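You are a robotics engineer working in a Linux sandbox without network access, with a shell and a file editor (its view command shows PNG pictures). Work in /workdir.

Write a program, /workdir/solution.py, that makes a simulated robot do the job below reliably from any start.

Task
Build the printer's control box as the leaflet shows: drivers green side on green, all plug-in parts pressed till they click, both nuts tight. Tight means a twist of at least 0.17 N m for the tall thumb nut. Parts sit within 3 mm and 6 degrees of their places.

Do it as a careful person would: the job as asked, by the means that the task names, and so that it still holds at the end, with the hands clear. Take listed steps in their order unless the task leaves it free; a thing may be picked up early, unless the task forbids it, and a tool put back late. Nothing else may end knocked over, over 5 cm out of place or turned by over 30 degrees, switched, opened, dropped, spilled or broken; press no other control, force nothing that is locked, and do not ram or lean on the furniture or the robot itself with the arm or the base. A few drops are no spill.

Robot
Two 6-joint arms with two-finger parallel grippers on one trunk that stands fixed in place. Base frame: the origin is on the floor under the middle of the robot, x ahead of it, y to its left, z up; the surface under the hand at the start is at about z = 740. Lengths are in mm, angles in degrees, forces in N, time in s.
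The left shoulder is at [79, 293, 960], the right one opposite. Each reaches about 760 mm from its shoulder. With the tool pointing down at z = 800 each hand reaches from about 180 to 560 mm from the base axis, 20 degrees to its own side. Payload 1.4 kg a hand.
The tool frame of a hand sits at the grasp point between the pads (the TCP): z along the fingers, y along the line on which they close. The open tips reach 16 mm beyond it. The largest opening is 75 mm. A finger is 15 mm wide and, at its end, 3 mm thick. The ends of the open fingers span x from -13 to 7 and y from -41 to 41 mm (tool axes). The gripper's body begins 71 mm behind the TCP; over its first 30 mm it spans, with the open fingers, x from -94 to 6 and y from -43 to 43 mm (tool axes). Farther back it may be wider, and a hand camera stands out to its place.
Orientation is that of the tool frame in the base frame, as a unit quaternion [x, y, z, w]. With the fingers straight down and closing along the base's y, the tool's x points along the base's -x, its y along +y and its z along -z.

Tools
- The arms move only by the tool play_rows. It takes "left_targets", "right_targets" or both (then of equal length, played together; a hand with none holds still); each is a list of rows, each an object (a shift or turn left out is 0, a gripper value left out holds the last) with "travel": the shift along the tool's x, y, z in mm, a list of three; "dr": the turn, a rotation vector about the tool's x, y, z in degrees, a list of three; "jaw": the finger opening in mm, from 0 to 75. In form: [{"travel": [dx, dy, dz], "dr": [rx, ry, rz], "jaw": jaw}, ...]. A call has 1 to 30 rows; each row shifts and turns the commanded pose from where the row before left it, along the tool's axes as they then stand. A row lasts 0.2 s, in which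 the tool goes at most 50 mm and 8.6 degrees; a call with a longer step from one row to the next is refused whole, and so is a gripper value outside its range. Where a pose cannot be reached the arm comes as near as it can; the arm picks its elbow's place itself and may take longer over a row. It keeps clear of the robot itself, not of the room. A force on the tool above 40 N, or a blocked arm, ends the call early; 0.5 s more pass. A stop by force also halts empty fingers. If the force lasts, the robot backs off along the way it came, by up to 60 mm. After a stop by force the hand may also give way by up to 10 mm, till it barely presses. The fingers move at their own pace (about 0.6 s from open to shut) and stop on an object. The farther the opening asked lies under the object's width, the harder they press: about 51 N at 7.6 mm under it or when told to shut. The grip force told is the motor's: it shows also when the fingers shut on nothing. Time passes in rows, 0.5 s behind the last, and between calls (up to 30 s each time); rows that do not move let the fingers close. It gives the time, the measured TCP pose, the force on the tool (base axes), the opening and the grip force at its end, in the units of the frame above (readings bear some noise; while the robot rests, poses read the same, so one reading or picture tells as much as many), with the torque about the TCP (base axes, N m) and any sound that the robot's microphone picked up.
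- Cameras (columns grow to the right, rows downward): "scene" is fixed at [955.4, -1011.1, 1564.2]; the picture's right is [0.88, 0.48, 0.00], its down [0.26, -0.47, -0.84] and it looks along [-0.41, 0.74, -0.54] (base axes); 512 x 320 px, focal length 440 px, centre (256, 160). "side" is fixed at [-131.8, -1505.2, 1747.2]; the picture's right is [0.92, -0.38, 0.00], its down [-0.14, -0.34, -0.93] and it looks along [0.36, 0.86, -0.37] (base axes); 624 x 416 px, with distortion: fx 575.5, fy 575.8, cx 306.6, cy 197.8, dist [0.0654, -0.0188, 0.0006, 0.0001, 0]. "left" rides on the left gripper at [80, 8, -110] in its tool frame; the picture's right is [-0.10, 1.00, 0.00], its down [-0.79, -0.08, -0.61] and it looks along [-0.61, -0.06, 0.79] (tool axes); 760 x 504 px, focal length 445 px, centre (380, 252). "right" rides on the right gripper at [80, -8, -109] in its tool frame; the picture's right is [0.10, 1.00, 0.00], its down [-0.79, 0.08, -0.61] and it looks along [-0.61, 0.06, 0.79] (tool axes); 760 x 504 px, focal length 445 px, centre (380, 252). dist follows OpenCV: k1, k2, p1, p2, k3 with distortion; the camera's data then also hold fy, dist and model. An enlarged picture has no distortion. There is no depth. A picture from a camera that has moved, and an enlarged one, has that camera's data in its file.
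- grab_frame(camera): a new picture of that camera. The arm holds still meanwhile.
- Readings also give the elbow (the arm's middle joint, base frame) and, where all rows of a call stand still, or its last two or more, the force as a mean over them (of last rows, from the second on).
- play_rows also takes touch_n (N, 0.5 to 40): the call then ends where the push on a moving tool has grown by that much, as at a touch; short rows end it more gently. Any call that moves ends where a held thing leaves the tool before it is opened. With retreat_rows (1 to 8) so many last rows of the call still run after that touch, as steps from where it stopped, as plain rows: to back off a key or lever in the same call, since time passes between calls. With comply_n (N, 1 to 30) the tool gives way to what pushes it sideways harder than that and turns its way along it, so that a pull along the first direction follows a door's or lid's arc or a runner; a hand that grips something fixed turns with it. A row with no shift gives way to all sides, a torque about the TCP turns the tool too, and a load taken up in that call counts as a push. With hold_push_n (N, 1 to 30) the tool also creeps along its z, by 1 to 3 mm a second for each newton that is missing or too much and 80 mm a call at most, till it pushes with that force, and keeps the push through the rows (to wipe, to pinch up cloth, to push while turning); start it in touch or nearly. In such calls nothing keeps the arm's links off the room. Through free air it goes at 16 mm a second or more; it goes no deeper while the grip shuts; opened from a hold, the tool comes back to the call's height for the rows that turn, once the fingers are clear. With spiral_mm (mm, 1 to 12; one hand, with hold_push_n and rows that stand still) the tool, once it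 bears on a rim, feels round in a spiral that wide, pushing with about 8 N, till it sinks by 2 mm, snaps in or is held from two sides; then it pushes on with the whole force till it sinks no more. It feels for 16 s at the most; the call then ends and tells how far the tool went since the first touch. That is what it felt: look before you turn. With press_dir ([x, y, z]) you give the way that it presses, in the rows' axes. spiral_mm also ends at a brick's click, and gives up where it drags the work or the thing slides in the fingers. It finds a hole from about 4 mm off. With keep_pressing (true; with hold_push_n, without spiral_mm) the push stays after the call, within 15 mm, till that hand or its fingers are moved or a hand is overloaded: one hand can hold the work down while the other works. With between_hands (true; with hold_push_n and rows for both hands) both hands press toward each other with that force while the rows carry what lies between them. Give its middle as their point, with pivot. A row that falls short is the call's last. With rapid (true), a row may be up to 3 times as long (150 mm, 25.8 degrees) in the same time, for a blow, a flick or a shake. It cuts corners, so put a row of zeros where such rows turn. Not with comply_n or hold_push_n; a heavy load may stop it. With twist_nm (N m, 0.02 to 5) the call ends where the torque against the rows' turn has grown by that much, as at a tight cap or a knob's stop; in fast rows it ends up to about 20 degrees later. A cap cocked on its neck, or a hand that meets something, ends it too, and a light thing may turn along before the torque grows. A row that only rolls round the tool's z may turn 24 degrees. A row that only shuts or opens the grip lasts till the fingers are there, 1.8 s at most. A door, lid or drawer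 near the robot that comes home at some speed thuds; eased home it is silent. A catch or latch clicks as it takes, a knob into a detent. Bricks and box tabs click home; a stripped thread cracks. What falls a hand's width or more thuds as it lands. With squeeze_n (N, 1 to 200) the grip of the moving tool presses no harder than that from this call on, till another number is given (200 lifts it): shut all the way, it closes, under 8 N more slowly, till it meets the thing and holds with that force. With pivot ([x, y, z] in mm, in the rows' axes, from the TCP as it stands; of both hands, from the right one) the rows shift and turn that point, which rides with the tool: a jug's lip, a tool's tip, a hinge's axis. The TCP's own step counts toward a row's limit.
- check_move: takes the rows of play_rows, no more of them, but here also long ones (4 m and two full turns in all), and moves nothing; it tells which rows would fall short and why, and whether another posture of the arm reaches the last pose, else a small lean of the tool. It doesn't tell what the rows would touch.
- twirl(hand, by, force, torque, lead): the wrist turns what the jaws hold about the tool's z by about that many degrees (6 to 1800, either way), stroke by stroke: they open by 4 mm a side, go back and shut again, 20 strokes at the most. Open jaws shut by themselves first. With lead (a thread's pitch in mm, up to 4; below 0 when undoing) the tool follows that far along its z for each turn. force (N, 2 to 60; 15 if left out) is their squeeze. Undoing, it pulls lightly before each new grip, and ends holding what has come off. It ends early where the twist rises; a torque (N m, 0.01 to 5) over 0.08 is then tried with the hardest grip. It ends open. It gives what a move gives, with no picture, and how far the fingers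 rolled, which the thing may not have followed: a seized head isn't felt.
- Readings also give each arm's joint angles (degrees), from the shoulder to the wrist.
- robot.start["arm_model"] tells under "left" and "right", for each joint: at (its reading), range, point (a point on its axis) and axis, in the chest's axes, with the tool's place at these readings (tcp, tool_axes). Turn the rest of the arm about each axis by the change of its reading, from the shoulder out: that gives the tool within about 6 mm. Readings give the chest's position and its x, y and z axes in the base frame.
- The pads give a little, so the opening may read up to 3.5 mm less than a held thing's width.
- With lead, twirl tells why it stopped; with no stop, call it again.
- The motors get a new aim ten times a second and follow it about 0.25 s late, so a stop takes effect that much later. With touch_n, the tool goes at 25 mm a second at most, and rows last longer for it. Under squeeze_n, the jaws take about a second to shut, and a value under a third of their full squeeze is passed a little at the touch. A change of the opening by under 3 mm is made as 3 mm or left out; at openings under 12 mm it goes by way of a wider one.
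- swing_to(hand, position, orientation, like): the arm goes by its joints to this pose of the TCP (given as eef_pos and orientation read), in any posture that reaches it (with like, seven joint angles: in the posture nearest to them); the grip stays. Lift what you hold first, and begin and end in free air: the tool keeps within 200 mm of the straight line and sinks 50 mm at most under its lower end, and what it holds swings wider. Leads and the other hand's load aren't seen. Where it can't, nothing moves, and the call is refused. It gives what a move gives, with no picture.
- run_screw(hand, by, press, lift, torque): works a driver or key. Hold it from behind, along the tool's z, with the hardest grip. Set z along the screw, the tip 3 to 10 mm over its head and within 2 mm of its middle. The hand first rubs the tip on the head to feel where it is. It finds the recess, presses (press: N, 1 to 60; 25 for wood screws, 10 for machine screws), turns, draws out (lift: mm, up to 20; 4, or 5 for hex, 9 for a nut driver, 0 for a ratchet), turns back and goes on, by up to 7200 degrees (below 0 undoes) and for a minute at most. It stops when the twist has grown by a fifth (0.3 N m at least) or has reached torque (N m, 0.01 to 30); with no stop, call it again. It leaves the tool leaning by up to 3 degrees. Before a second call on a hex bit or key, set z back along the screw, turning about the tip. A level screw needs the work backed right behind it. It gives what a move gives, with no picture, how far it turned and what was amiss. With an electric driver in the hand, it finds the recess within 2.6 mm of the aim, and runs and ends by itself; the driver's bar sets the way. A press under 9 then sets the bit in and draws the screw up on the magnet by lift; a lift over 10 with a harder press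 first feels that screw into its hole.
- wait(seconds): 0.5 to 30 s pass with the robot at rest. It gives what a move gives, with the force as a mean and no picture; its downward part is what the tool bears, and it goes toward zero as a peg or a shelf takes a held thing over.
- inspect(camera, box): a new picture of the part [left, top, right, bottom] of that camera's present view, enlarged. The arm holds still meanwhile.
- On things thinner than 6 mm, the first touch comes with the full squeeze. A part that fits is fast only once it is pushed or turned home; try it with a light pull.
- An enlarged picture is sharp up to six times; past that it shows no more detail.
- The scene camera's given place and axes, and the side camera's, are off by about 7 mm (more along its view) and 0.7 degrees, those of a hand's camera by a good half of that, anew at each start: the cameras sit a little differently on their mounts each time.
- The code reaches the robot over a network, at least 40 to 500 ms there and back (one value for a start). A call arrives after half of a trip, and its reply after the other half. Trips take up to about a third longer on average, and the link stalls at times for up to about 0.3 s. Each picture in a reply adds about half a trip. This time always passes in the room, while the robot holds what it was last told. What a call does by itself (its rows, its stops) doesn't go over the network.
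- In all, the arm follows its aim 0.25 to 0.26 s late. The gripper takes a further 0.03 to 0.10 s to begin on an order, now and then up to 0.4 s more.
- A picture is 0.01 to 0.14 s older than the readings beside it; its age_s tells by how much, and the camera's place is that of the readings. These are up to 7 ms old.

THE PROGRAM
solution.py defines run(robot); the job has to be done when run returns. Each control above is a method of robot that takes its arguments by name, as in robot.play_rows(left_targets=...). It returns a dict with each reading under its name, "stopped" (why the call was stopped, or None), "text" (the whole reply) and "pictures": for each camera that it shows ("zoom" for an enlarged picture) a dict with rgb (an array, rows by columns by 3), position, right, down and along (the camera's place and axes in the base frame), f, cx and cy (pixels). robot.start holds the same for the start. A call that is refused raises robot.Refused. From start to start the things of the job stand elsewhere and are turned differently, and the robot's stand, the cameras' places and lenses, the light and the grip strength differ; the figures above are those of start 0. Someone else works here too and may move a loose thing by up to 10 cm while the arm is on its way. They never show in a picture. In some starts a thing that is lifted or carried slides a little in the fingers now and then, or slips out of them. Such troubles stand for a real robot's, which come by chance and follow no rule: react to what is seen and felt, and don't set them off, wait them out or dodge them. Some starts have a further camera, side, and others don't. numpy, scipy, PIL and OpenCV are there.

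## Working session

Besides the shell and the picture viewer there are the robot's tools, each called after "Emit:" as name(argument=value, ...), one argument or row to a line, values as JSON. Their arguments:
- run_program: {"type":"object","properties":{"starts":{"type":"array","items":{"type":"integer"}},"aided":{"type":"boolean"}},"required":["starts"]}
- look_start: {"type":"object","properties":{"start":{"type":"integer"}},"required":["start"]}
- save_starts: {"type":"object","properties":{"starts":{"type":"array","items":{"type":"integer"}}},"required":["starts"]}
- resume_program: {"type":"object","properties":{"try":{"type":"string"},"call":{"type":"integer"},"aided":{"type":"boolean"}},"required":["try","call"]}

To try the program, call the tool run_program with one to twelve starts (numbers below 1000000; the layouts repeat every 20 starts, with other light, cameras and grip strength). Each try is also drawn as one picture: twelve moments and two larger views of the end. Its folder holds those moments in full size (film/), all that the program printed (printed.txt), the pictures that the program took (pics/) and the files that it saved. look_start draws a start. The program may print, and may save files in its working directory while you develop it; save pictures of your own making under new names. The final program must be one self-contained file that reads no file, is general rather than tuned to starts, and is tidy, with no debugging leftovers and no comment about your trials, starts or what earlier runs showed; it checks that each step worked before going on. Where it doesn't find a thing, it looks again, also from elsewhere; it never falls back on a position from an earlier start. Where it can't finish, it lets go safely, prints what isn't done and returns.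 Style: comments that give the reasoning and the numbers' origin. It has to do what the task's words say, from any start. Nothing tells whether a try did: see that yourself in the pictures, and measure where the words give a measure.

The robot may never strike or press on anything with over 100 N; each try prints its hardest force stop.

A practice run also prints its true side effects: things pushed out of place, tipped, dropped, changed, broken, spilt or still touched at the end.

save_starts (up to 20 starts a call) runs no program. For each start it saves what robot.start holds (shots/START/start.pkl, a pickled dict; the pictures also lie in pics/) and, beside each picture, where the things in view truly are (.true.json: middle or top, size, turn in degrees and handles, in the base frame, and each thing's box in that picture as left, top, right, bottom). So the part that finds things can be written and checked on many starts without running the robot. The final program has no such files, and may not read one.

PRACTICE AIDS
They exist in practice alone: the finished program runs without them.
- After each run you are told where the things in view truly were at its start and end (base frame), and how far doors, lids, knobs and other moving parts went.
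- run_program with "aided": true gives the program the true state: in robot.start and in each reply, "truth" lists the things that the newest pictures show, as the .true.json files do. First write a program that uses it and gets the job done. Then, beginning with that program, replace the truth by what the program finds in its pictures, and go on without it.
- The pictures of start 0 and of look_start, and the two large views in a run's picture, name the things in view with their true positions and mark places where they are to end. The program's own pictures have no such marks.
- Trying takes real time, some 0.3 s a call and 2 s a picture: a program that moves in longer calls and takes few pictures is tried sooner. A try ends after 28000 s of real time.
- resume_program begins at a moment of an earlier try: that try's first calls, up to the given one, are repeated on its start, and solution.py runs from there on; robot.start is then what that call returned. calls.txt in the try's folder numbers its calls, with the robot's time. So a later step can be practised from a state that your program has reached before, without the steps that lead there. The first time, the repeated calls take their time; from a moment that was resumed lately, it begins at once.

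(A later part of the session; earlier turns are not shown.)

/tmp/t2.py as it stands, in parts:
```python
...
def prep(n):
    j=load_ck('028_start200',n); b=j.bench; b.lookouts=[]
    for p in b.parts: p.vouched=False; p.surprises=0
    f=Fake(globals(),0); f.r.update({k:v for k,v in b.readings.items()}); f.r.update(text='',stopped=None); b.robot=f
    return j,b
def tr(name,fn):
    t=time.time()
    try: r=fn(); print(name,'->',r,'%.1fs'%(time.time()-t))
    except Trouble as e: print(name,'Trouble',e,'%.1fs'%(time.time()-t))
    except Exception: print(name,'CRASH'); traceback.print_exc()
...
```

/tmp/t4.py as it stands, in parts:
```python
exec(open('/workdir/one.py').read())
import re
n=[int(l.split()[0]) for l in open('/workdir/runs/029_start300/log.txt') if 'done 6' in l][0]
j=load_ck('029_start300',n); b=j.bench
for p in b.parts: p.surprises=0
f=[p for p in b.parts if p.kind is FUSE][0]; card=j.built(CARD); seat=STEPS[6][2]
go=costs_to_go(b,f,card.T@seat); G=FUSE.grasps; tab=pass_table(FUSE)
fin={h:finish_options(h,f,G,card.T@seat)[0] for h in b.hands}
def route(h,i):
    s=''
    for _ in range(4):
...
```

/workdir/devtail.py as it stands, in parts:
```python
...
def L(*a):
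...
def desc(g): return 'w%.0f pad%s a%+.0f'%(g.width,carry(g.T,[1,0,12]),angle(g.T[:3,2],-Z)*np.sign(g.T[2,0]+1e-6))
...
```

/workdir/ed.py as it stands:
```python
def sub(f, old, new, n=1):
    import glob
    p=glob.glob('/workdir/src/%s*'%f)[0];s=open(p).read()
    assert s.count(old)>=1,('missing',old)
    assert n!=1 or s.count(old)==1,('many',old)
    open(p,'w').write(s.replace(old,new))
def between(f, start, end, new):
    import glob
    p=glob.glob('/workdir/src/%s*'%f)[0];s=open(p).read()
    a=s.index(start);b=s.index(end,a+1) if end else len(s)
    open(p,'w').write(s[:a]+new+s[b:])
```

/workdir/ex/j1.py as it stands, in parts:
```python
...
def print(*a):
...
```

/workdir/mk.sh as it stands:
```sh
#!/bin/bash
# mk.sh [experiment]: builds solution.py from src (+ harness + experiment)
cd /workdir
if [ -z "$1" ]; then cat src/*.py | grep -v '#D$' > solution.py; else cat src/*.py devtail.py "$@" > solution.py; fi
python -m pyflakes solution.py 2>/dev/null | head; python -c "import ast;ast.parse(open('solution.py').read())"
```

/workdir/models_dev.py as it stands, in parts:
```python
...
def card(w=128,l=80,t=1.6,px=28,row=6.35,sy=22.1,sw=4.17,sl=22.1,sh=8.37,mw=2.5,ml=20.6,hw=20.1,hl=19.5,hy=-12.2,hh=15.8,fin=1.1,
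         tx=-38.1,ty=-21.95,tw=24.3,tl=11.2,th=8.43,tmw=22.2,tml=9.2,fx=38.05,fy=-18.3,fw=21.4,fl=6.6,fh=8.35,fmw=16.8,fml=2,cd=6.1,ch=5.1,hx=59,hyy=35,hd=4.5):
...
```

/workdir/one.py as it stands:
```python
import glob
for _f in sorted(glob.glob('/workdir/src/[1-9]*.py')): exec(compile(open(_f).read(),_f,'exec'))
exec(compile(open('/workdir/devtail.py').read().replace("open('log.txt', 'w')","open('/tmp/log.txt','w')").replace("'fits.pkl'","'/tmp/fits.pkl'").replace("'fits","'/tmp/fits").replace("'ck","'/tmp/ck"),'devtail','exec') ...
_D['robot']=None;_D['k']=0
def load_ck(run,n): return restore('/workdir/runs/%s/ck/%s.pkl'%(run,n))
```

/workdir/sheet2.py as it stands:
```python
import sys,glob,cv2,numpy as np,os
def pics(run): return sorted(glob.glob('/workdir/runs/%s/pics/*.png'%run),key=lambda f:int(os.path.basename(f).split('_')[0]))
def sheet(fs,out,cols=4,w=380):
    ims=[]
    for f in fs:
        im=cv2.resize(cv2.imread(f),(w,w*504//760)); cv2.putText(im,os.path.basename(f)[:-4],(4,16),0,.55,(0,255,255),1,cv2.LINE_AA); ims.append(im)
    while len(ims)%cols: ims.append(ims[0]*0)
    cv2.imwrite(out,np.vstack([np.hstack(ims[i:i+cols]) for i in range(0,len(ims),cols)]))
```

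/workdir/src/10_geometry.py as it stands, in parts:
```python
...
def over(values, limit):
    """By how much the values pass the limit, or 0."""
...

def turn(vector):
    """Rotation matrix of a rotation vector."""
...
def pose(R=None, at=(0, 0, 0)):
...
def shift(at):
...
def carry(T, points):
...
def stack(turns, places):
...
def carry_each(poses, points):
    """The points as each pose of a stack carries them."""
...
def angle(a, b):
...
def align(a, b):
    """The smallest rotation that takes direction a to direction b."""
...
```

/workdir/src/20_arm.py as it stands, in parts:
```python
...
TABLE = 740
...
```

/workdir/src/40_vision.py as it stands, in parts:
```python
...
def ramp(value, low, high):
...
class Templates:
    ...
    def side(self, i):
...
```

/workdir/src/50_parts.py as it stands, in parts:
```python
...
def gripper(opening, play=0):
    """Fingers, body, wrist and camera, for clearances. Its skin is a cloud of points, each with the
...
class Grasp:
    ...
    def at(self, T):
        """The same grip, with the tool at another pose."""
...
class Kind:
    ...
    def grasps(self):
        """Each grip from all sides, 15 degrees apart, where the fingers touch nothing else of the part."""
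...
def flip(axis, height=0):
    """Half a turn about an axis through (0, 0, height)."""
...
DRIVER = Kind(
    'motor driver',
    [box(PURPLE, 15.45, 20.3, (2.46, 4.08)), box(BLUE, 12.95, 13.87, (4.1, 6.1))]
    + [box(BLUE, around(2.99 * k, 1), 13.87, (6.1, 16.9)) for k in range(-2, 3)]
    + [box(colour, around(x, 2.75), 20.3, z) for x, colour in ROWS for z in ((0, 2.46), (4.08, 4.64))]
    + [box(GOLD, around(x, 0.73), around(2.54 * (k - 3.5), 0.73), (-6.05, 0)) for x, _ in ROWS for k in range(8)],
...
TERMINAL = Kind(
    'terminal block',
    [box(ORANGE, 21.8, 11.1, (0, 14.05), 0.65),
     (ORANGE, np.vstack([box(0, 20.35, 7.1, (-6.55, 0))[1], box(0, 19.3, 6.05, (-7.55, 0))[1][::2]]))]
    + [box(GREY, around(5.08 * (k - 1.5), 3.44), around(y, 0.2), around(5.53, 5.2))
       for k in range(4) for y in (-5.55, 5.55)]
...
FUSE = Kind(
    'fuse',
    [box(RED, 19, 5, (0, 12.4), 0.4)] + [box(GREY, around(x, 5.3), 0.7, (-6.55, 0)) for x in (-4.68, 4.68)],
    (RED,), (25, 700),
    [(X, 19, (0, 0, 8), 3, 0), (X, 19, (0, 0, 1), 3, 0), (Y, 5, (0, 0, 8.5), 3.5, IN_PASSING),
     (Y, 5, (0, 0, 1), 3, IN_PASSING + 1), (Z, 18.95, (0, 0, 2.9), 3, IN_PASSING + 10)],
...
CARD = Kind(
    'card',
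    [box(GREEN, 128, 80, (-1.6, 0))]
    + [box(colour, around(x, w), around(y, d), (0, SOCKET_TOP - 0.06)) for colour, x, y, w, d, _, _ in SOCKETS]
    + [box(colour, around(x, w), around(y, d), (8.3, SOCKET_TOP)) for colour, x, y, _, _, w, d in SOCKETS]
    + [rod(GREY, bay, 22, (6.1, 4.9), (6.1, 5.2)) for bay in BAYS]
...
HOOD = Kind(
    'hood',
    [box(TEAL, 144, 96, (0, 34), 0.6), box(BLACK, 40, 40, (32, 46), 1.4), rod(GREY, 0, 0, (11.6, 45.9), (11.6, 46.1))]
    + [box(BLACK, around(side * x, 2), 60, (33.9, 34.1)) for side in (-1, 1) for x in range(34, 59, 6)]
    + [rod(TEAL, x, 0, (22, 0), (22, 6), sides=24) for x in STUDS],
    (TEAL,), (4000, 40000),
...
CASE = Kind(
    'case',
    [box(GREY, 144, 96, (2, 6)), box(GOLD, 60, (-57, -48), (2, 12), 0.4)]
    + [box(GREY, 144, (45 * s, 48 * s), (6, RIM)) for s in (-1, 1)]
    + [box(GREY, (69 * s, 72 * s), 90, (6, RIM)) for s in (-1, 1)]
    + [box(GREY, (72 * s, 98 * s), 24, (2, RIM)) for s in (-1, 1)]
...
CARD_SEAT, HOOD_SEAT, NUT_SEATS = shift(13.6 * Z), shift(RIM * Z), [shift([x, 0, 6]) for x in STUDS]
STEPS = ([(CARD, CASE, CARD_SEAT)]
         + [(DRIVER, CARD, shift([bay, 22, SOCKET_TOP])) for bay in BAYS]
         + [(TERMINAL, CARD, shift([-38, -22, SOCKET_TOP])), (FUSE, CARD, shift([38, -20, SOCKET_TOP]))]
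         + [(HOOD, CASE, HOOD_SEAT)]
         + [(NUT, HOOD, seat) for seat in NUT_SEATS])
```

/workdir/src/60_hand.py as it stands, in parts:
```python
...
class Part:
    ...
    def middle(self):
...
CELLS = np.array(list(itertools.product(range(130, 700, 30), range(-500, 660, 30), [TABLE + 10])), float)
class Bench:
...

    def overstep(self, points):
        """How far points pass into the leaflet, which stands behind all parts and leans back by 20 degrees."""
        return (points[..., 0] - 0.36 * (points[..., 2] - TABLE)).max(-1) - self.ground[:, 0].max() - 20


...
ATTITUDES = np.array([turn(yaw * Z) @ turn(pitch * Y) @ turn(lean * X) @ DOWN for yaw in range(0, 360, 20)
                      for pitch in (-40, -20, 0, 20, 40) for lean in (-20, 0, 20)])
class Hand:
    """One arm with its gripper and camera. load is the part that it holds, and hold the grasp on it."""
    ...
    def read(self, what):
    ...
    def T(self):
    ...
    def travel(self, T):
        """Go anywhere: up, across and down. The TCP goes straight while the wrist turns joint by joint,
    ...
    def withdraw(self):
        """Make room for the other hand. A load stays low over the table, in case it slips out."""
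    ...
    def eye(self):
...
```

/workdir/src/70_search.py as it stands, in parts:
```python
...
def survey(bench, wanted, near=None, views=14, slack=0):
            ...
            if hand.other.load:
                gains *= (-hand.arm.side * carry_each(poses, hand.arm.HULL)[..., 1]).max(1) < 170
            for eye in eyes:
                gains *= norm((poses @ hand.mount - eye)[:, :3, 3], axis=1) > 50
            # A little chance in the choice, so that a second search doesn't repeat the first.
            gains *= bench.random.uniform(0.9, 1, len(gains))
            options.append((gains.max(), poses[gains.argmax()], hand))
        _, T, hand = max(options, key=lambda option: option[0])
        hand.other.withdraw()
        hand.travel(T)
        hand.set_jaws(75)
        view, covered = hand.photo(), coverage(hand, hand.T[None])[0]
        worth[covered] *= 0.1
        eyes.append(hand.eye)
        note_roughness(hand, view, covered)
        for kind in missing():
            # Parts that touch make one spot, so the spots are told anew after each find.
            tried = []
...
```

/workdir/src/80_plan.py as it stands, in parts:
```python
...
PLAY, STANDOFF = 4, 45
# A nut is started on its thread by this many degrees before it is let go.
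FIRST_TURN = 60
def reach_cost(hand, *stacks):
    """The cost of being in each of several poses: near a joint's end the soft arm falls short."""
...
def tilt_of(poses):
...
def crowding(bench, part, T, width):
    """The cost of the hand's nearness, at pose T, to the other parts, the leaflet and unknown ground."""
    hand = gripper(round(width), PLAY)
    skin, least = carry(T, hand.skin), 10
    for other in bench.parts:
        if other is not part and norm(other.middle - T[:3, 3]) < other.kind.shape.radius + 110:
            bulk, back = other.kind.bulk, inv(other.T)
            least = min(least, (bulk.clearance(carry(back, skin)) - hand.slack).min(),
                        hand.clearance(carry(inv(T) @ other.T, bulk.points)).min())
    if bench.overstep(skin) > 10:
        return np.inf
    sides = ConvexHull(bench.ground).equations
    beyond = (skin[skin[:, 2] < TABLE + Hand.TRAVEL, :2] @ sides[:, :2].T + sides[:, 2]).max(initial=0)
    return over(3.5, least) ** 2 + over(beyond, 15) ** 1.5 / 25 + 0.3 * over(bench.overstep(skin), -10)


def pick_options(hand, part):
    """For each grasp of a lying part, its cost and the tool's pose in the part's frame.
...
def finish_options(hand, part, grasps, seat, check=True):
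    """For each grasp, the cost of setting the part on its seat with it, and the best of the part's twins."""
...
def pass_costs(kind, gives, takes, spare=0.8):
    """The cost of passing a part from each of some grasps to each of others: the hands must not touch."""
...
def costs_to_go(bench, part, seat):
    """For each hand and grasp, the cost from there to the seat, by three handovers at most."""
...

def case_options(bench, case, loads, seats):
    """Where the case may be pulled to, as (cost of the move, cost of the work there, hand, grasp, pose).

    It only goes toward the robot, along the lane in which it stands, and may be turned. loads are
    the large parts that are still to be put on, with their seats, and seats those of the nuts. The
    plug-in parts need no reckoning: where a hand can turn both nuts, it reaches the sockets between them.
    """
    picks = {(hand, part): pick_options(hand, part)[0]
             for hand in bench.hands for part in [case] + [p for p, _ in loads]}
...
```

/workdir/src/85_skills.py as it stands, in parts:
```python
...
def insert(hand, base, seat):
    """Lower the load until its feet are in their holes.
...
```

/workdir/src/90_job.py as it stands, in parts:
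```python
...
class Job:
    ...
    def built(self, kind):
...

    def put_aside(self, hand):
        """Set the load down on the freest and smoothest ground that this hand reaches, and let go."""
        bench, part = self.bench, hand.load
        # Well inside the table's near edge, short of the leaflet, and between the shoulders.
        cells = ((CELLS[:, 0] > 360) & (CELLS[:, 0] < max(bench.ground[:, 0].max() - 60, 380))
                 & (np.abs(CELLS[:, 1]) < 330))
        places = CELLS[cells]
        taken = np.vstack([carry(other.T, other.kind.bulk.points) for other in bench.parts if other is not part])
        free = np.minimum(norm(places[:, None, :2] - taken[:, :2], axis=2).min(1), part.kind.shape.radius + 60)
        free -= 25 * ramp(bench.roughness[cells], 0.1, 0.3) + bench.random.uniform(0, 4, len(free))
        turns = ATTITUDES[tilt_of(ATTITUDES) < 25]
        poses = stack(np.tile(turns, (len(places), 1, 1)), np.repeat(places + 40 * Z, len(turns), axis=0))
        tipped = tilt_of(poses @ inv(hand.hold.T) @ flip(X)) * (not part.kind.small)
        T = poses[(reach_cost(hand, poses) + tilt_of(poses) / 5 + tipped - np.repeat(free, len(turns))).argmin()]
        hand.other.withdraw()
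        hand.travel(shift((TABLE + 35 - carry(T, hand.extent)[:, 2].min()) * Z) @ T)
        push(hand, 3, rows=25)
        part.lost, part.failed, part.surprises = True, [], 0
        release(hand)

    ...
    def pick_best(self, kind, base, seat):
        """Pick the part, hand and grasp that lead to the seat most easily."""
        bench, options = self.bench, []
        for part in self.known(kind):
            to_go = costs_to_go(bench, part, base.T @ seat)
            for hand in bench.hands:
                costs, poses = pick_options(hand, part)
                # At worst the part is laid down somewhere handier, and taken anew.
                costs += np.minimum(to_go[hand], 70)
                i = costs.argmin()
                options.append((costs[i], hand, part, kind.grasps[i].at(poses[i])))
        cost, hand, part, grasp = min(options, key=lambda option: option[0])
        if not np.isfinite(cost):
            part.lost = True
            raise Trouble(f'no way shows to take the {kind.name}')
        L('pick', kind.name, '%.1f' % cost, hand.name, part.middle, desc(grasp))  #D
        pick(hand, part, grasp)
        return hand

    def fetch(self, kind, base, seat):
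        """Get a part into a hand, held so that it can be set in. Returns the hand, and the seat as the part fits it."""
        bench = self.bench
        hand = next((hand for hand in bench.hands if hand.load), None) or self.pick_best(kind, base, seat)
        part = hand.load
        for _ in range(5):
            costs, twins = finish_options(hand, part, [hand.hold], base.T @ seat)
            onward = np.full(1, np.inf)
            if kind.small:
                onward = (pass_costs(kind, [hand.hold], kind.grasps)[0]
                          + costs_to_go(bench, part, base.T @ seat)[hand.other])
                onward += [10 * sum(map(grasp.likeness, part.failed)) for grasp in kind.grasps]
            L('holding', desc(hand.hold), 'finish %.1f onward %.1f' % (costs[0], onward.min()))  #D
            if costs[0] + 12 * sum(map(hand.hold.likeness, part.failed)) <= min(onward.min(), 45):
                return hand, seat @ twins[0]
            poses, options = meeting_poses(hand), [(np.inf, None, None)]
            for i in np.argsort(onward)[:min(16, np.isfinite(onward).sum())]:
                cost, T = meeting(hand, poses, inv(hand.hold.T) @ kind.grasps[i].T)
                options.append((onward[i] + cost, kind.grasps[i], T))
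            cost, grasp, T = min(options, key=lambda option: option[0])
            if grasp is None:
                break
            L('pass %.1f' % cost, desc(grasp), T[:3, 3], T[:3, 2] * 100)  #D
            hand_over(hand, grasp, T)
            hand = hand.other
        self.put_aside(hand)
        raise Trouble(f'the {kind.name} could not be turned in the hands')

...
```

```bash
cd /workdir && export OMP_NUM_THREADS=1 && sed '/^for at in/,$d' /tmp/t4.py > /tmp/t5h.py && cat > /tmp/t5.py <<'E'
exec(open('/tmp/t5h.py').read())
def hold(a,y,z):
    g=min((g for g in G if g.width==19),key=lambda g:abs(angle(g.T[:3,2],-Z)*np.sign(g.T[2,0]+1e-6)-a)+100*(g.T[1,2]>0.01))
    return g.at(shift(np.array([0,y,z])-carry(g.T,[1,0,12]))@g.T)
h=b.hands[1]
for a in (-120,-105,-90,-75,-60,45,60,75,90,105,120,135):
    s='a%+4d '%a
    for y in (0.5,2):
        for z in (-1,1,3,5,7,9,11,13):
            c=(pass_costs(FUSE,[hold(a,y,z)],G)[0]+go[h.other]).min(); s+='%4s'%('%.0f'%c if np.isfinite(c) else '-')
        s+='  |'
    print(s)
E
python /tmp/t5.py; grep -hE -A60 " pick fuse" runs/029_*/log.txt runs/028_*/log.txt | grep -E " pick fuse| holding w|TROUBLE" | awk '/pick fuse/{p=$0;next} /holding/{if(p)print p,"=>",$0;p=""} /TROUBLE/{p=""}' | sed -E 's/ +/ /g; s/^ ?[0-9]+ [0-9]+ pick fuse //; s/(left|right) \[[^]]*\]//; s/=> [0-9]+ [0-9]+ holding/=>/; s/\[ /[/g; s/w19 //g' | head -44
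```

```text
a-120  110 105 103 104 111 112   -   -  | 110 102 101 102 104 109 111 111  |
a-105    - 104 105  51  47  47  38  37  | 112 103 103  51  47  44  37  36  |
a -90    - 107 108  48  42  38  36  36  | 111 106 104  48  41  38  36  36  |
a -75  111 110 110  49  43  38  37  36  | 108 105 109  48  43  38  37  36  |
a -60  111 110  49  48  43  38  37  36  | 109 110 112  51  45  39  37  36  |
a +45  105 102 103 109  48  40  37  36  | 103 101 101 104  49  40  37  36  |
a +60  111 104 102 106  49  49  40  37  | 103 102 101 103  49  49  38  37  |
a +75  111 111 105 105   -   -  48  48  | 108 105 103 104 112   -  48  45  |
a +90    - 112 107 109   -   -   -   -  | 111 110 103 106 111 111 111  48  |
a+105    - 110 110 109 111 111   -   -  |   - 110 108 106 108 111 111 111  |
a+120    -   -   - 110 111 111   -   -  |   - 112 112 110 109 109 111 111  |
a+135    -   -   -   -   -   -   -   -  |   -   -   -   -   -   -   -   -  |
72.0  pad[-0. -1. 7.7] a+105 => pad[-0.2 -5.1 6. ] a+104 finish inf onward 100.5
55.6  pad[0. -3.7 8.6] a+60 => pad[-0. -5.8 9.5] a+60 finish inf onward 41.4
40.9  pad[-0. -2.2 8. ] a-90 => pad[-0.2 -5. 8.3] a-93 finish inf onward 39.0
11.9  pad[-0. 0.5 8.9] a-30 => pad[0. 0.4 10.6] a-25 finish 5.1 onward 46.0
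52.8  pad[-0.1 -4.4 8.8] a+45 => pad[0.1 -5.9 4. ] a+44 finish inf onward 98.7
49.6  pad[0. 2.1 8. ] a-90 => pad[0.1 4.3 7.2] a-92 finish inf onward 50.1
40.9  pad[-0. -2.3 8. ] a-90 => pad[0.2 -4.6 7.2] a-93 finish inf onward 42.3
49.4  pad[-0.1 -4.5 8. ] a-90 => pad[-0.2 -6. 7.5] a-91 finish inf onward 40.8
76.7  pad[0.1 -3.8 0.8] a+105 => pad[-0.2 -5.7 0.9] a+105 finish inf onward 108.8
76.5  pad[-0. -3.7 0.8] a+105 => pad[-0.1 -6.6 -0.3] a+105 finish inf onward 29.3
50.7  pad[0.1 -4.1 8.9] a+45 => pad[-0. -5.3 6.2] a+45 finish inf onward 49.8
46.2  pad[0. -2.2 8. ] a-90 => pad[-0.2 -4.3 8.5] a-90 finish inf onward 41.8
42.5  pad[0.1 1.6 7.9] a-90 => pad[-0.2 6.2 5.7] a-90 finish inf onward 46.9
74.3  pad[-0. 0.7 0.3] a+135 => pad[0.3 -1.3 -0.4] a+134 finish inf onward inf
52.6  pad[-0. 4.4 8.6] a+45 => pad[0.2 5.6 8.9] a+45 finish inf onward 39.3
41.5  pad[0.1 2.3 8.1] a-90 => pad[-0.4 4.2 8.6] a-90 finish inf onward 39.6
79.4  pad[0. 2.4 8. ] a+90 => pad[0.3 5.7 7.8] a+90 finish inf onward 103.5
27.4  w5 pad[0.5 0. 0.1] a+150 => w5 pad[-2.7 -0.6 -1.2] a+149 finish inf onward 10.0
74.9  pad[-0. 3.3 7.8] a-105 => pad[-0.4 5.7 7. ] a-106 finish inf onward 47.1
46.1  pad[-0. 2.2 8. ] a-90 => pad[-0.2 4.7 6.9] a-89 finish inf onward 42.4
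51.4  pad[0. 3.3 7.7] a-105 => pad[0.2 4.9 8.1] a-106 finish inf onward 45.9
46.7  pad[0. -2.9 8.4] a-75 => pad[0. -5.6 8.9] a-75 finish inf onward 38.6
70.7  pad[-0. -0.9 0.5] a+120 => pad[-0.3 -2.4 0.2] a+120 finish inf onward 111.4
71.1  pad[-0. 2.4 8. ] a+90 => pad[-0. 4.1 7.9] a+89 finish inf onward inf
52.8  pad[0. 4.4 8.7] a+45 => pad[0.1 5.4 6.3] a+43 finish inf onward 49.1
51.0  pad[0.1 -3.4 7.8] a-105 => pad[-0.4 -5.7 7.9] a-105 finish inf onward 44.5
40.8  pad[-0. -2.2 8. ] a-90 => pad[-0.1 -4.4 8.6] a-93 finish inf onward 38.2
2.7  pad[0. -0.3 9. ] a-15 => pad[-0. 1.1 11. ] a-16 finish 1.9 onward 35.6
58.7  pad[0. -2.1 8. ] a-90 => pad[-0.1 -4.4 7.2] a-91 finish inf onward 41.2
76.2  pad[0. -3.7 0.8] a+105 => pad[-0.2 -6.4 0.5] a+103 finish inf onward 63.9
40.8  pad[0. 2.2 8. ] a-90 => pad[0.3 4.2 9. ] a-89 finish inf onward 38.2
57.1  pad[0. -4.1 8.4] a+60 => pad[0.4 -7.1 12.9] a+31 finish inf onward 35.4
41.3  pad[0.1 2.5 8. ] a-90 => pad[0.1 4.1 8.1] a-92 finish inf onward 39.3
48.6  pad[-0.1 -3.6 8.3] a-75 => pad[0.3 -6. 9.8] a-76 finish inf onward 38.3
68.1  pad[-0. 3.2 7.8] a-105 => pad[0. 5.1 7. ] a-105 finish inf onward 47.9
40.9  pad[0. 2.2 8. ] a-90 => pad[-0.4 3.9 8.1] a-91 finish inf onward 40.7
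44.1  pad[-0. -2.3 8. ] a-90 => pad[-0.2 -5.4 7. ] a-89 finish inf onward 41.9
40.9  pad[-0. 2.3 8. ] a-90 => pad[0.2 4.6 7.9] a-90 finish inf onward 40.0
52.4  pad[0.1 4.4 8.7] a+45 => pad[0.3 5.6 11.6] a+33 finish inf onward 35.4
```

```bash
cd /workdir && export OMP_NUM_THREADS=1 && sed 's/029_start300/028_start201/g; s/^go=costs_to_go/b.move(card,pose(turn(68*Z),[390,97,753.6]))\ngo=costs_to_go/' /tmp/t5h.py > /tmp/t6h.py && cat > /tmp/t6.py <<'E'
exec(open('/tmp/t6h.py').read())
print([ (h.name,fin[h].min()) for h in b.hands], b.ground[:,0].max())
for at in ([433,-80],[430,-290],[370,-290],[490,-200]):
  s=''
  for yaw in range(0,360,30):
    f.T=pose(turn(yaw*Z)@turn(90*X),[*at,748.5])@shift(-FUSE.shape.middle)
    opts=[]
    for h in b.hands:
        c,P=pick_options(h,f); t=c+go[h]; i=t.argmin(); opts.append((t[i],c[i],h,i))
    t,c,h,i=min(opts,key=lambda o:o[0]); s+='%.0f%s%s '%(t,h.name[0],desc(G[i]).split()[-1])
  print(at,s)
for tilt in (80,85,95,100):
  s=''
  for yaw in range(0,360,30):
    f.T=pose(turn(yaw*Z)@turn(tilt*X),[430,-290,748.5])@shift(-FUSE.shape.middle)
    opts=[]
    for h in b.hands:
        c,P=pick_options(h,f); t=c+go[h]; i=t.argmin(); opts.append((t[i],c[i],h,i))
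    t,c,h,i=min(opts,key=lambda o:o[0]); s+='%.0f%s%s '%(t,h.name[0],desc(G[i]).split()[-1])
  print(tilt,s)
E
python /tmp/t6.py
```

```text
[('left', np.float64(0.0)), ('right', np.float64(inf))] 630.8188943752426
[433, -80] 54la-105 52la-105 52la-105 54la-105 49la-90 45la-75 57la+60 57la+60 53la+45 53la+45 46la-75 49la-90 
[430, -290] 97ra+90 97ra+90 97ra+90 97ra+90 97ra+90 97ra+90 97ra+90 97ra+90 97ra+90 97ra+90 97ra+90 97ra+90 
[370, -290] 97ra+90 97ra+90 97ra+90 97ra+90 97ra+90 97ra+90 97ra+90 53la+45 97ra+90 97ra+90 97ra+90 97ra+90 
[490, -200] 97ra+90 97ra+90 97ra+90 97ra+90 97ra+90 97ra+90 97ra+90 53la+45 53la+45 97ra+90 97ra+90 97ra+90 
80 100ra+90 100ra+90 100ra+90 101ra+90 100ra+90 100ra+90 100ra+90 100ra+90 100ra+90 100ra+90 100ra+90 100ra+90 
85 100ra+90 100ra+90 100ra+90 101ra+90 100ra+90 100ra+90 100ra+90 100ra+90 100ra+90 100ra+90 100ra+90 100ra+90 
95 97ra+90 97ra+90 97ra+90 97ra+90 97ra+90 97ra+90 97ra+90 97ra+90 97ra+90 99ra+90 97ra+90 97ra+90 
100 96ra+90 96ra+90 96ra+90 96ra+90 96ra+90 96ra+90 96ra+90 96ra+90 96ra+90 97ra+90 96ra+90 96ra+90 
```

```bash
cd /workdir && export OMP_NUM_THREADS=1 && cat > /tmp/e.py <<'E'
import sys; sys.path.insert(0,'/workdir')
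from ed import *
sub('80','''# A nut is started on its thread''','''# Laying a part down and finding it again costs about two handovers; from a handy place the worst part to
# turn, a flat fuse, then costs 50.
RELAY, FROM_HANDY = 20, 50
# A nut is started on its thread''')
sub('80','''def case_options(''','''def handiness(kind, poses, to_go):
    """For each pose in which a part may be let go, about what it will cost to take it anew and set it in.
    It topples onto the face that is lowest."""
    ups = poses[:, 2, :3]
    faces = np.eye(3)[np.abs(ups).argmax(1)] * np.sign(ups)
    lying = stack([T[:3, :3] @ align(face, up) for T, face, up in zip(poses, faces, ups)],
                  carry_each(poses, kind.shape.middle[None])[:, 0] * [1, 1, 0] + (TABLE + kind.rise) * Z)
    tools = (lying @ shift(-kind.shape.middle))[:, None] @ np.array([grasp.T for grasp in kind.grasps])
    leaning = np.where(tilt_of(tools) < 50, (tilt_of(tools) / 15) ** 2, np.inf) + [grasp.cost for grasp in kind.grasps]
    rows, costs = np.arange(len(poses)), []
    for hand, onward in to_go.items():
        for best in np.argsort(leaning + onward, axis=1).T[:10]:
            chosen = tools[rows, best]
            costs.append(leaning[rows, best] + onward[best] + reach_cost(hand, chosen, chosen @ shift(-STANDOFF * Z))
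                         + over(hand.bench.overstep(carry_each(chosen, gripper(30).corners)), -10))
    return np.min(costs, axis=0)


def resting_place(hand, to_go=None):
    """Where a hand best sets its load down: on free and smooth ground and, given the costs to go, handy
    for the hand that has to take it next. Returns what the part will cost from there, and the tool's pose."""
    bench, part = hand.bench, hand.load
    # Well inside the table's near edge, short of the leaflet, and between the shoulders.
    cells = ((CELLS[:, 0] > 360) & (CELLS[:, 0] < max(bench.ground[:, 0].max() - 60, 380))
             & (np.abs(CELLS[:, 1]) < 330))
    places, turns = CELLS[cells], ATTITUDES[tilt_of(ATTITUDES) < 25]
    taken = np.vstack([carry(other.T, other.kind.bulk.points) for other in bench.parts if other is not part])
    free = np.minimum(norm(places[:, None, :2] - taken[:, :2], axis=2).min(1), part.kind.shape.radius + 60)
    free -= 25 * ramp(bench.roughness[cells], 0.1, 0.3) + bench.random.uniform(0, 4, len(free))
    poses = stack(np.tile(turns, (len(places), 1, 1)), np.repeat(places + 40 * Z, len(turns), axis=0))
    tipped = tilt_of(poses @ inv(hand.hold.T) @ flip(X)) * (not part.kind.small)
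    costs = reach_cost(hand, poses) + tilt_of(poses) / 5 + tipped - np.repeat(free, len(turns))
    later, fine = np.zeros(len(poses)), np.isfinite(costs)
    if to_go:
        later[fine] = np.minimum(handiness(part.kind, poses[fine] @ inv(hand.hold.T), to_go), 2 * FROM_HANDY)
    best = (costs + later).argmin()
    return later[best], poses[best]


def case_options(''')
between('90','    def put_aside(self, hand):','        hand.other.withdraw()\n        hand.travel(shift((TABLE + 35','''    def put_aside(self, hand):
        """Set the load down where it is handy for the step that is due, and let go."""
        part, (_, base_kind, seat) = hand.load, STEPS[self.done]
        to_go = costs_to_go(self.bench, part, self.built(base_kind).T @ seat) if part.kind.small else None
        _, T = resting_place(hand, to_go)
        L('aside', hand.name, _, T[:3, 3])  #D
''')
sub('90','np.minimum(to_go[hand], 70)','np.minimum(to_go[hand], RELAY + FROM_HANDY)')
between('90','            onward = np.full(1, np.inf)','            L(\'holding\'','''            to_go, onward = costs_to_go(bench, part, base.T @ seat), np.full(1, np.inf)
            if kind.small:
                onward = pass_costs(kind, [hand.hold], kind.grasps)[0] + to_go[hand.other]
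                onward += [10 * sum(map(grasp.likeness, part.failed)) for grasp in kind.grasps]
''')
sub('90','''            if grasp is None:
                break
''','''            if grasp is None or cost > RELAY + FROM_HANDY and cost > RELAY + resting_place(hand, to_go)[0]:
                break
''')
E
python /tmp/e.py && ./mk.sh && cat > /tmp/t7.py <<'E'
exec(open('/tmp/t6h.py').read())
import time
def trial(j,tag,kind=FUSE,step=6):
    b=j.bench; f=[p for p in b.parts if p.kind is kind and p not in b.built][0]; card=j.built(CARD); seat=STEPS[step][2]
    go=costs_to_go(b,f,card.T@seat); s=''
    for h in b.hands[::-1]:
        f.T=pose(turn(90*X),[400,200*h.arm.side,748.5]); c,P=pick_options(h,f); i=c.argmin()
        h.load,h.hold=f,kind.grasps[i].at(P[i]); t=time.time()
        later,T=resting_place(h,go); dt=time.time()-t; h.load=None
        P=T@inv(h.hold.T); up=P[2,:3]; P=P@pose(align(np.eye(3)[np.abs(up).argmax()]*np.sign(up),up)); P[2,3]=748.5; f.T=P
        real=min(((pick_options(g,f)[0]+go[g]).min(),g.name[0]) for g in b.hands)
        s+=' | %s %s later %.0f real %.0f%s %.1fs'%(h.name[0],T[:2,3],later,*real,dt)
    print(tag,card.T[:2,3],[int(np.isfinite(finish_options(h,f,kind.grasps,card.T@seat)[0]).any()) for h in b.hands],s)
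trial(j,'1001')
for r in (300,304,305,308,311,312,316):
    r='029_start%d'%r; n=[int(l.split()[0]) for l in open('/workdir/runs/%s/log.txt'%r) if 'done 6' in l][0]
    trial(load_ck(r,n),r[-3:])
n=[int(l.split()[0]) for l in open('/workdir/runs/%s/log.txt'%r) if 'done 4' in l][0]
trial(load_ck(r,n),'drv',DRIVER,4); trial(load_ck(r,n),'term',TERMINAL,5)
import resource; print(resource.getrusage(0).ru_maxrss/1e3,'MB')
E
python /tmp/t7.py
```

```text
1001 [390.  97.] [1, 0]  | r [430. -80.] later 41 real 44l 1.1s | l [550. 280.] later 40 real 41l 0.9s
300 [396.4  59.5] [1, 1]  | r [ 370. -110.] later 40 real 41r 1.0s | l [370. 250.] later 40 real 41l 0.8s
304 [403.9 166.3] [1, 1]  | r [430. -20.] later 40 real 41l 1.0s | l [550. 190.] later 40 real 41l 1.0s
305 [393.  153.8] [1, 1]  | r [370. -80.] later 40 real 41l 1.0s | l [520. 160.] later 40 real 41l 1.0s
308 [386.7 163.2] [1, 1]  | r [ 400. -320.] later 43 real 56r 0.8s | l [ 370. -200.] later 43 real 44r 0.8s
311 [389.3  52.1] [1, 1]  | r [ 490. -140.] later 40 real 41r 1.1s | l [490. 250.] later 40 real 44l 0.9s
312 [375.1  37.8] [1, 1]  | r [ 370. -110.] later 40 real 41l 0.3s | l [ 370. -110.] later 40 real 41l 0.4s
316 [393.5  -4.1] [1, 1]  | r [ 490. -320.] later 40 real 75r 0.9s | l [460. 280.] later 42 real 92l 0.8s
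drv [394.9  -5.4] [1, 1]  | r [ 490. -320.] later 11 real 27r 0.8s | l [430. 310.] later 14 real 22l 0.7s
term [394.9  -5.4] [1, 1]  | r [ 490. -320.] later 17 real 33r 0.8s | l [430. 310.] later 17 real 28l 0.8s
301.788 MB
```

```bash
cd /workdir && export OMP_NUM_THREADS=1 && cat > /tmp/e.py <<'E'
import sys; sys.path.insert(0,'/workdir')
from ed import *
sub('60','''    def overstep(self, points):''','''    def beyond(self, points):
        """How far each point lies outside the known ground; below 0 inside."""
        sides = ConvexHull(self.ground).equations
        return (points[:, :2] @ sides[:, :2].T + sides[:, 2]).max(1)

    def overstep(self, points):''')
sub('80','''    sides = ConvexHull(bench.ground).equations
    beyond = (skin[skin[:, 2] < TABLE + Hand.TRAVEL, :2] @ sides[:, :2].T + sides[:, 2]).max(initial=0)''',
'''    beyond = bench.beyond(skin[skin[:, 2] < TABLE + Hand.TRAVEL]).max(initial=0)''')
sub('80','''    poses = stack(np.tile(turns, (len(places), 1, 1)), np.repeat(places + 40''','''    # The hand that takes it next needs known ground under its body, which reaches 94 mm to one side.
    free -= 0.3 * over(bench.beyond(places), -94)
    poses = stack(np.tile(turns, (len(places), 1, 1)), np.repeat(places + 40''')
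E
python /tmp/e.py && ./mk.sh && python /tmp/t7.py; python - <<'E'
from sheet2 import *
a=pics('030_start1017'); red=[]
for f in a:
    if 'zoom' not in f: continue
    im=cv2.imread(f)[::4,::4]; h=cv2.cvtColor(im,cv2.COLOR_BGR2HSV)
    r=(((h[...,0]<5)|(h[...,0]>174))&(h[...,1]>150)&(h[...,2]>50)).mean(); g=((abs(h[...,0].astype(int)-68)<15)&(h[...,1]>80)).mean()
    if r>0.012: red.append((f,g))
print(len(red),' '.join('%s%s'%(os.path.basename(f).split('_')[0],'g' if g>0.1 else '') for f,g in red))
sel=[f for f,g in red]; sheet(sel[::max(1,len(sel)//24)][:30],'v/a3.png',6,250)
E
```

```text
1001 [390.  97.] [1, 0]  | r [430. -80.] later 41 real 44l 1.1s | l [520.  40.] later 41 real 44l 1.0s
300 [396.4  59.5] [1, 1]  | r [ 370. -110.] later 40 real 41r 1.0s | l [370. 250.] later 40 real 41l 0.9s
304 [403.9 166.3] [1, 1]  | r [430. -20.] later 40 real 41l 1.0s | l [550. 190.] later 40 real 41l 1.0s
305 [393.  153.8] [1, 1]  | r [370. -80.] later 40 real 41l 1.0s | l [520. 160.] later 40 real 41l 1.1s
308 [386.7 163.2] [1, 1]  | r [ 370. -230.] later 43 real 44r 0.8s | l [ 370. -200.] later 43 real 44r 0.7s
311 [389.3  52.1] [1, 1]  | r [ 490. -140.] later 40 real 41r 1.1s | l [ 490. -110.] later 40 real 41r 0.9s
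312 [375.1  37.8] [1, 1]  | r [ 370. -110.] later 40 real 41l 0.4s | l [ 370. -110.] later 40 real 41l 0.4s
316 [393.5  -4.1] [1, 1]  | r [ 400. -200.] later 40 real 41r 0.9s | l [ 370. -200.] later 40 real 41r 0.7s
drv [394.9  -5.4] [1, 1]  | r [ 430. -200.] later 11 real 11r 0.9s | l [ 400. -200.] later 11 real 11r 0.8s
term [394.9  -5.4] [1, 1]  | r [ 430. -200.] later 17 real 17r 0.8s | l [ 400. -200.] later 17 real 17r 0.7s
302.132 MB
91 069 072 187 193 196 199 673 702 705 708 716 718 726 738 750 753 758 764 768 770 773 783 785 793 806 812 815 819 827 829g 832g 835g 836g 841g 847g 850g 863g 867g 870g 876g 879g 882g 883g 885g 898g 901g 904g 910g 915g 918g 939 944 946 949 957 958 960 963 966 970 973 976 986 988 991 996 998 1001 1004 1007 1017 1019g 1020g 1023g 1024g 1026g 1027g 1029g 1035g 1038g 1049 1051g 1052g 1054g 1055g 1057g 1058g 1061g 1065g 1068g 1077g
```

View /workdir/v/a3.png

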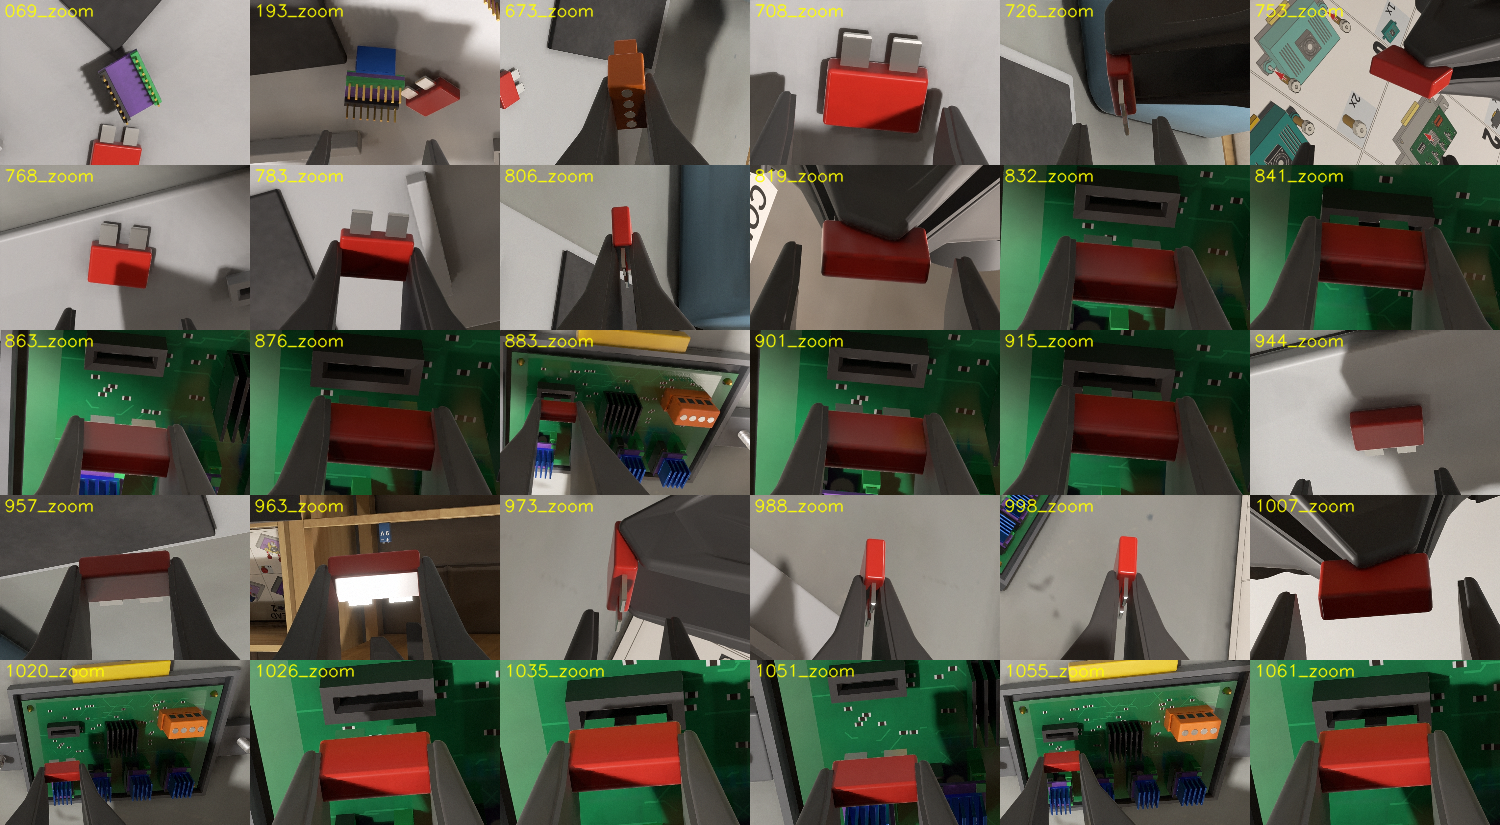

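```bash
cd /workdir && export OMP_NUM_THREADS=1 && cat >> /tmp/t2.py <<'E'
j,b=prep(589); h=[h for h in b.hands if h.load][0]
tr('put_aside fuse',lambda:j.put_aside(h))
j,b=prep(589); tr('fetch fuse',lambda:j.fetch(FUSE,j.built(CARD),STEPS[6][2])[0].name)
j,b=prep(650); h=[h for h in b.hands if h.load][0]
tr('fetch hood',lambda:j.fetch(HOOD,j.built(CASE),HOOD_SEAT)[0].name)
tr('put_aside hood',lambda:j.put_aside(h))
j,b=prep(708); h=[h for h in b.hands if h.load][0]
tr('put_aside nut',lambda:j.put_aside(h))
import resource; print(resource.getrusage(0).ru_maxrss/1e3,'MB')
E
python /tmp/t2.py 2>&1 | tail -6 | cut -c1-120; ./mk.sh ex/j1.py
```

```text
put_aside fuse -> None 9.3s
fetch fuse -> right 0.1s
fetch hood -> left 0.2s
put_aside hood -> None 0.1s
put_aside nut -> None 8.1s
317.968 MB
```

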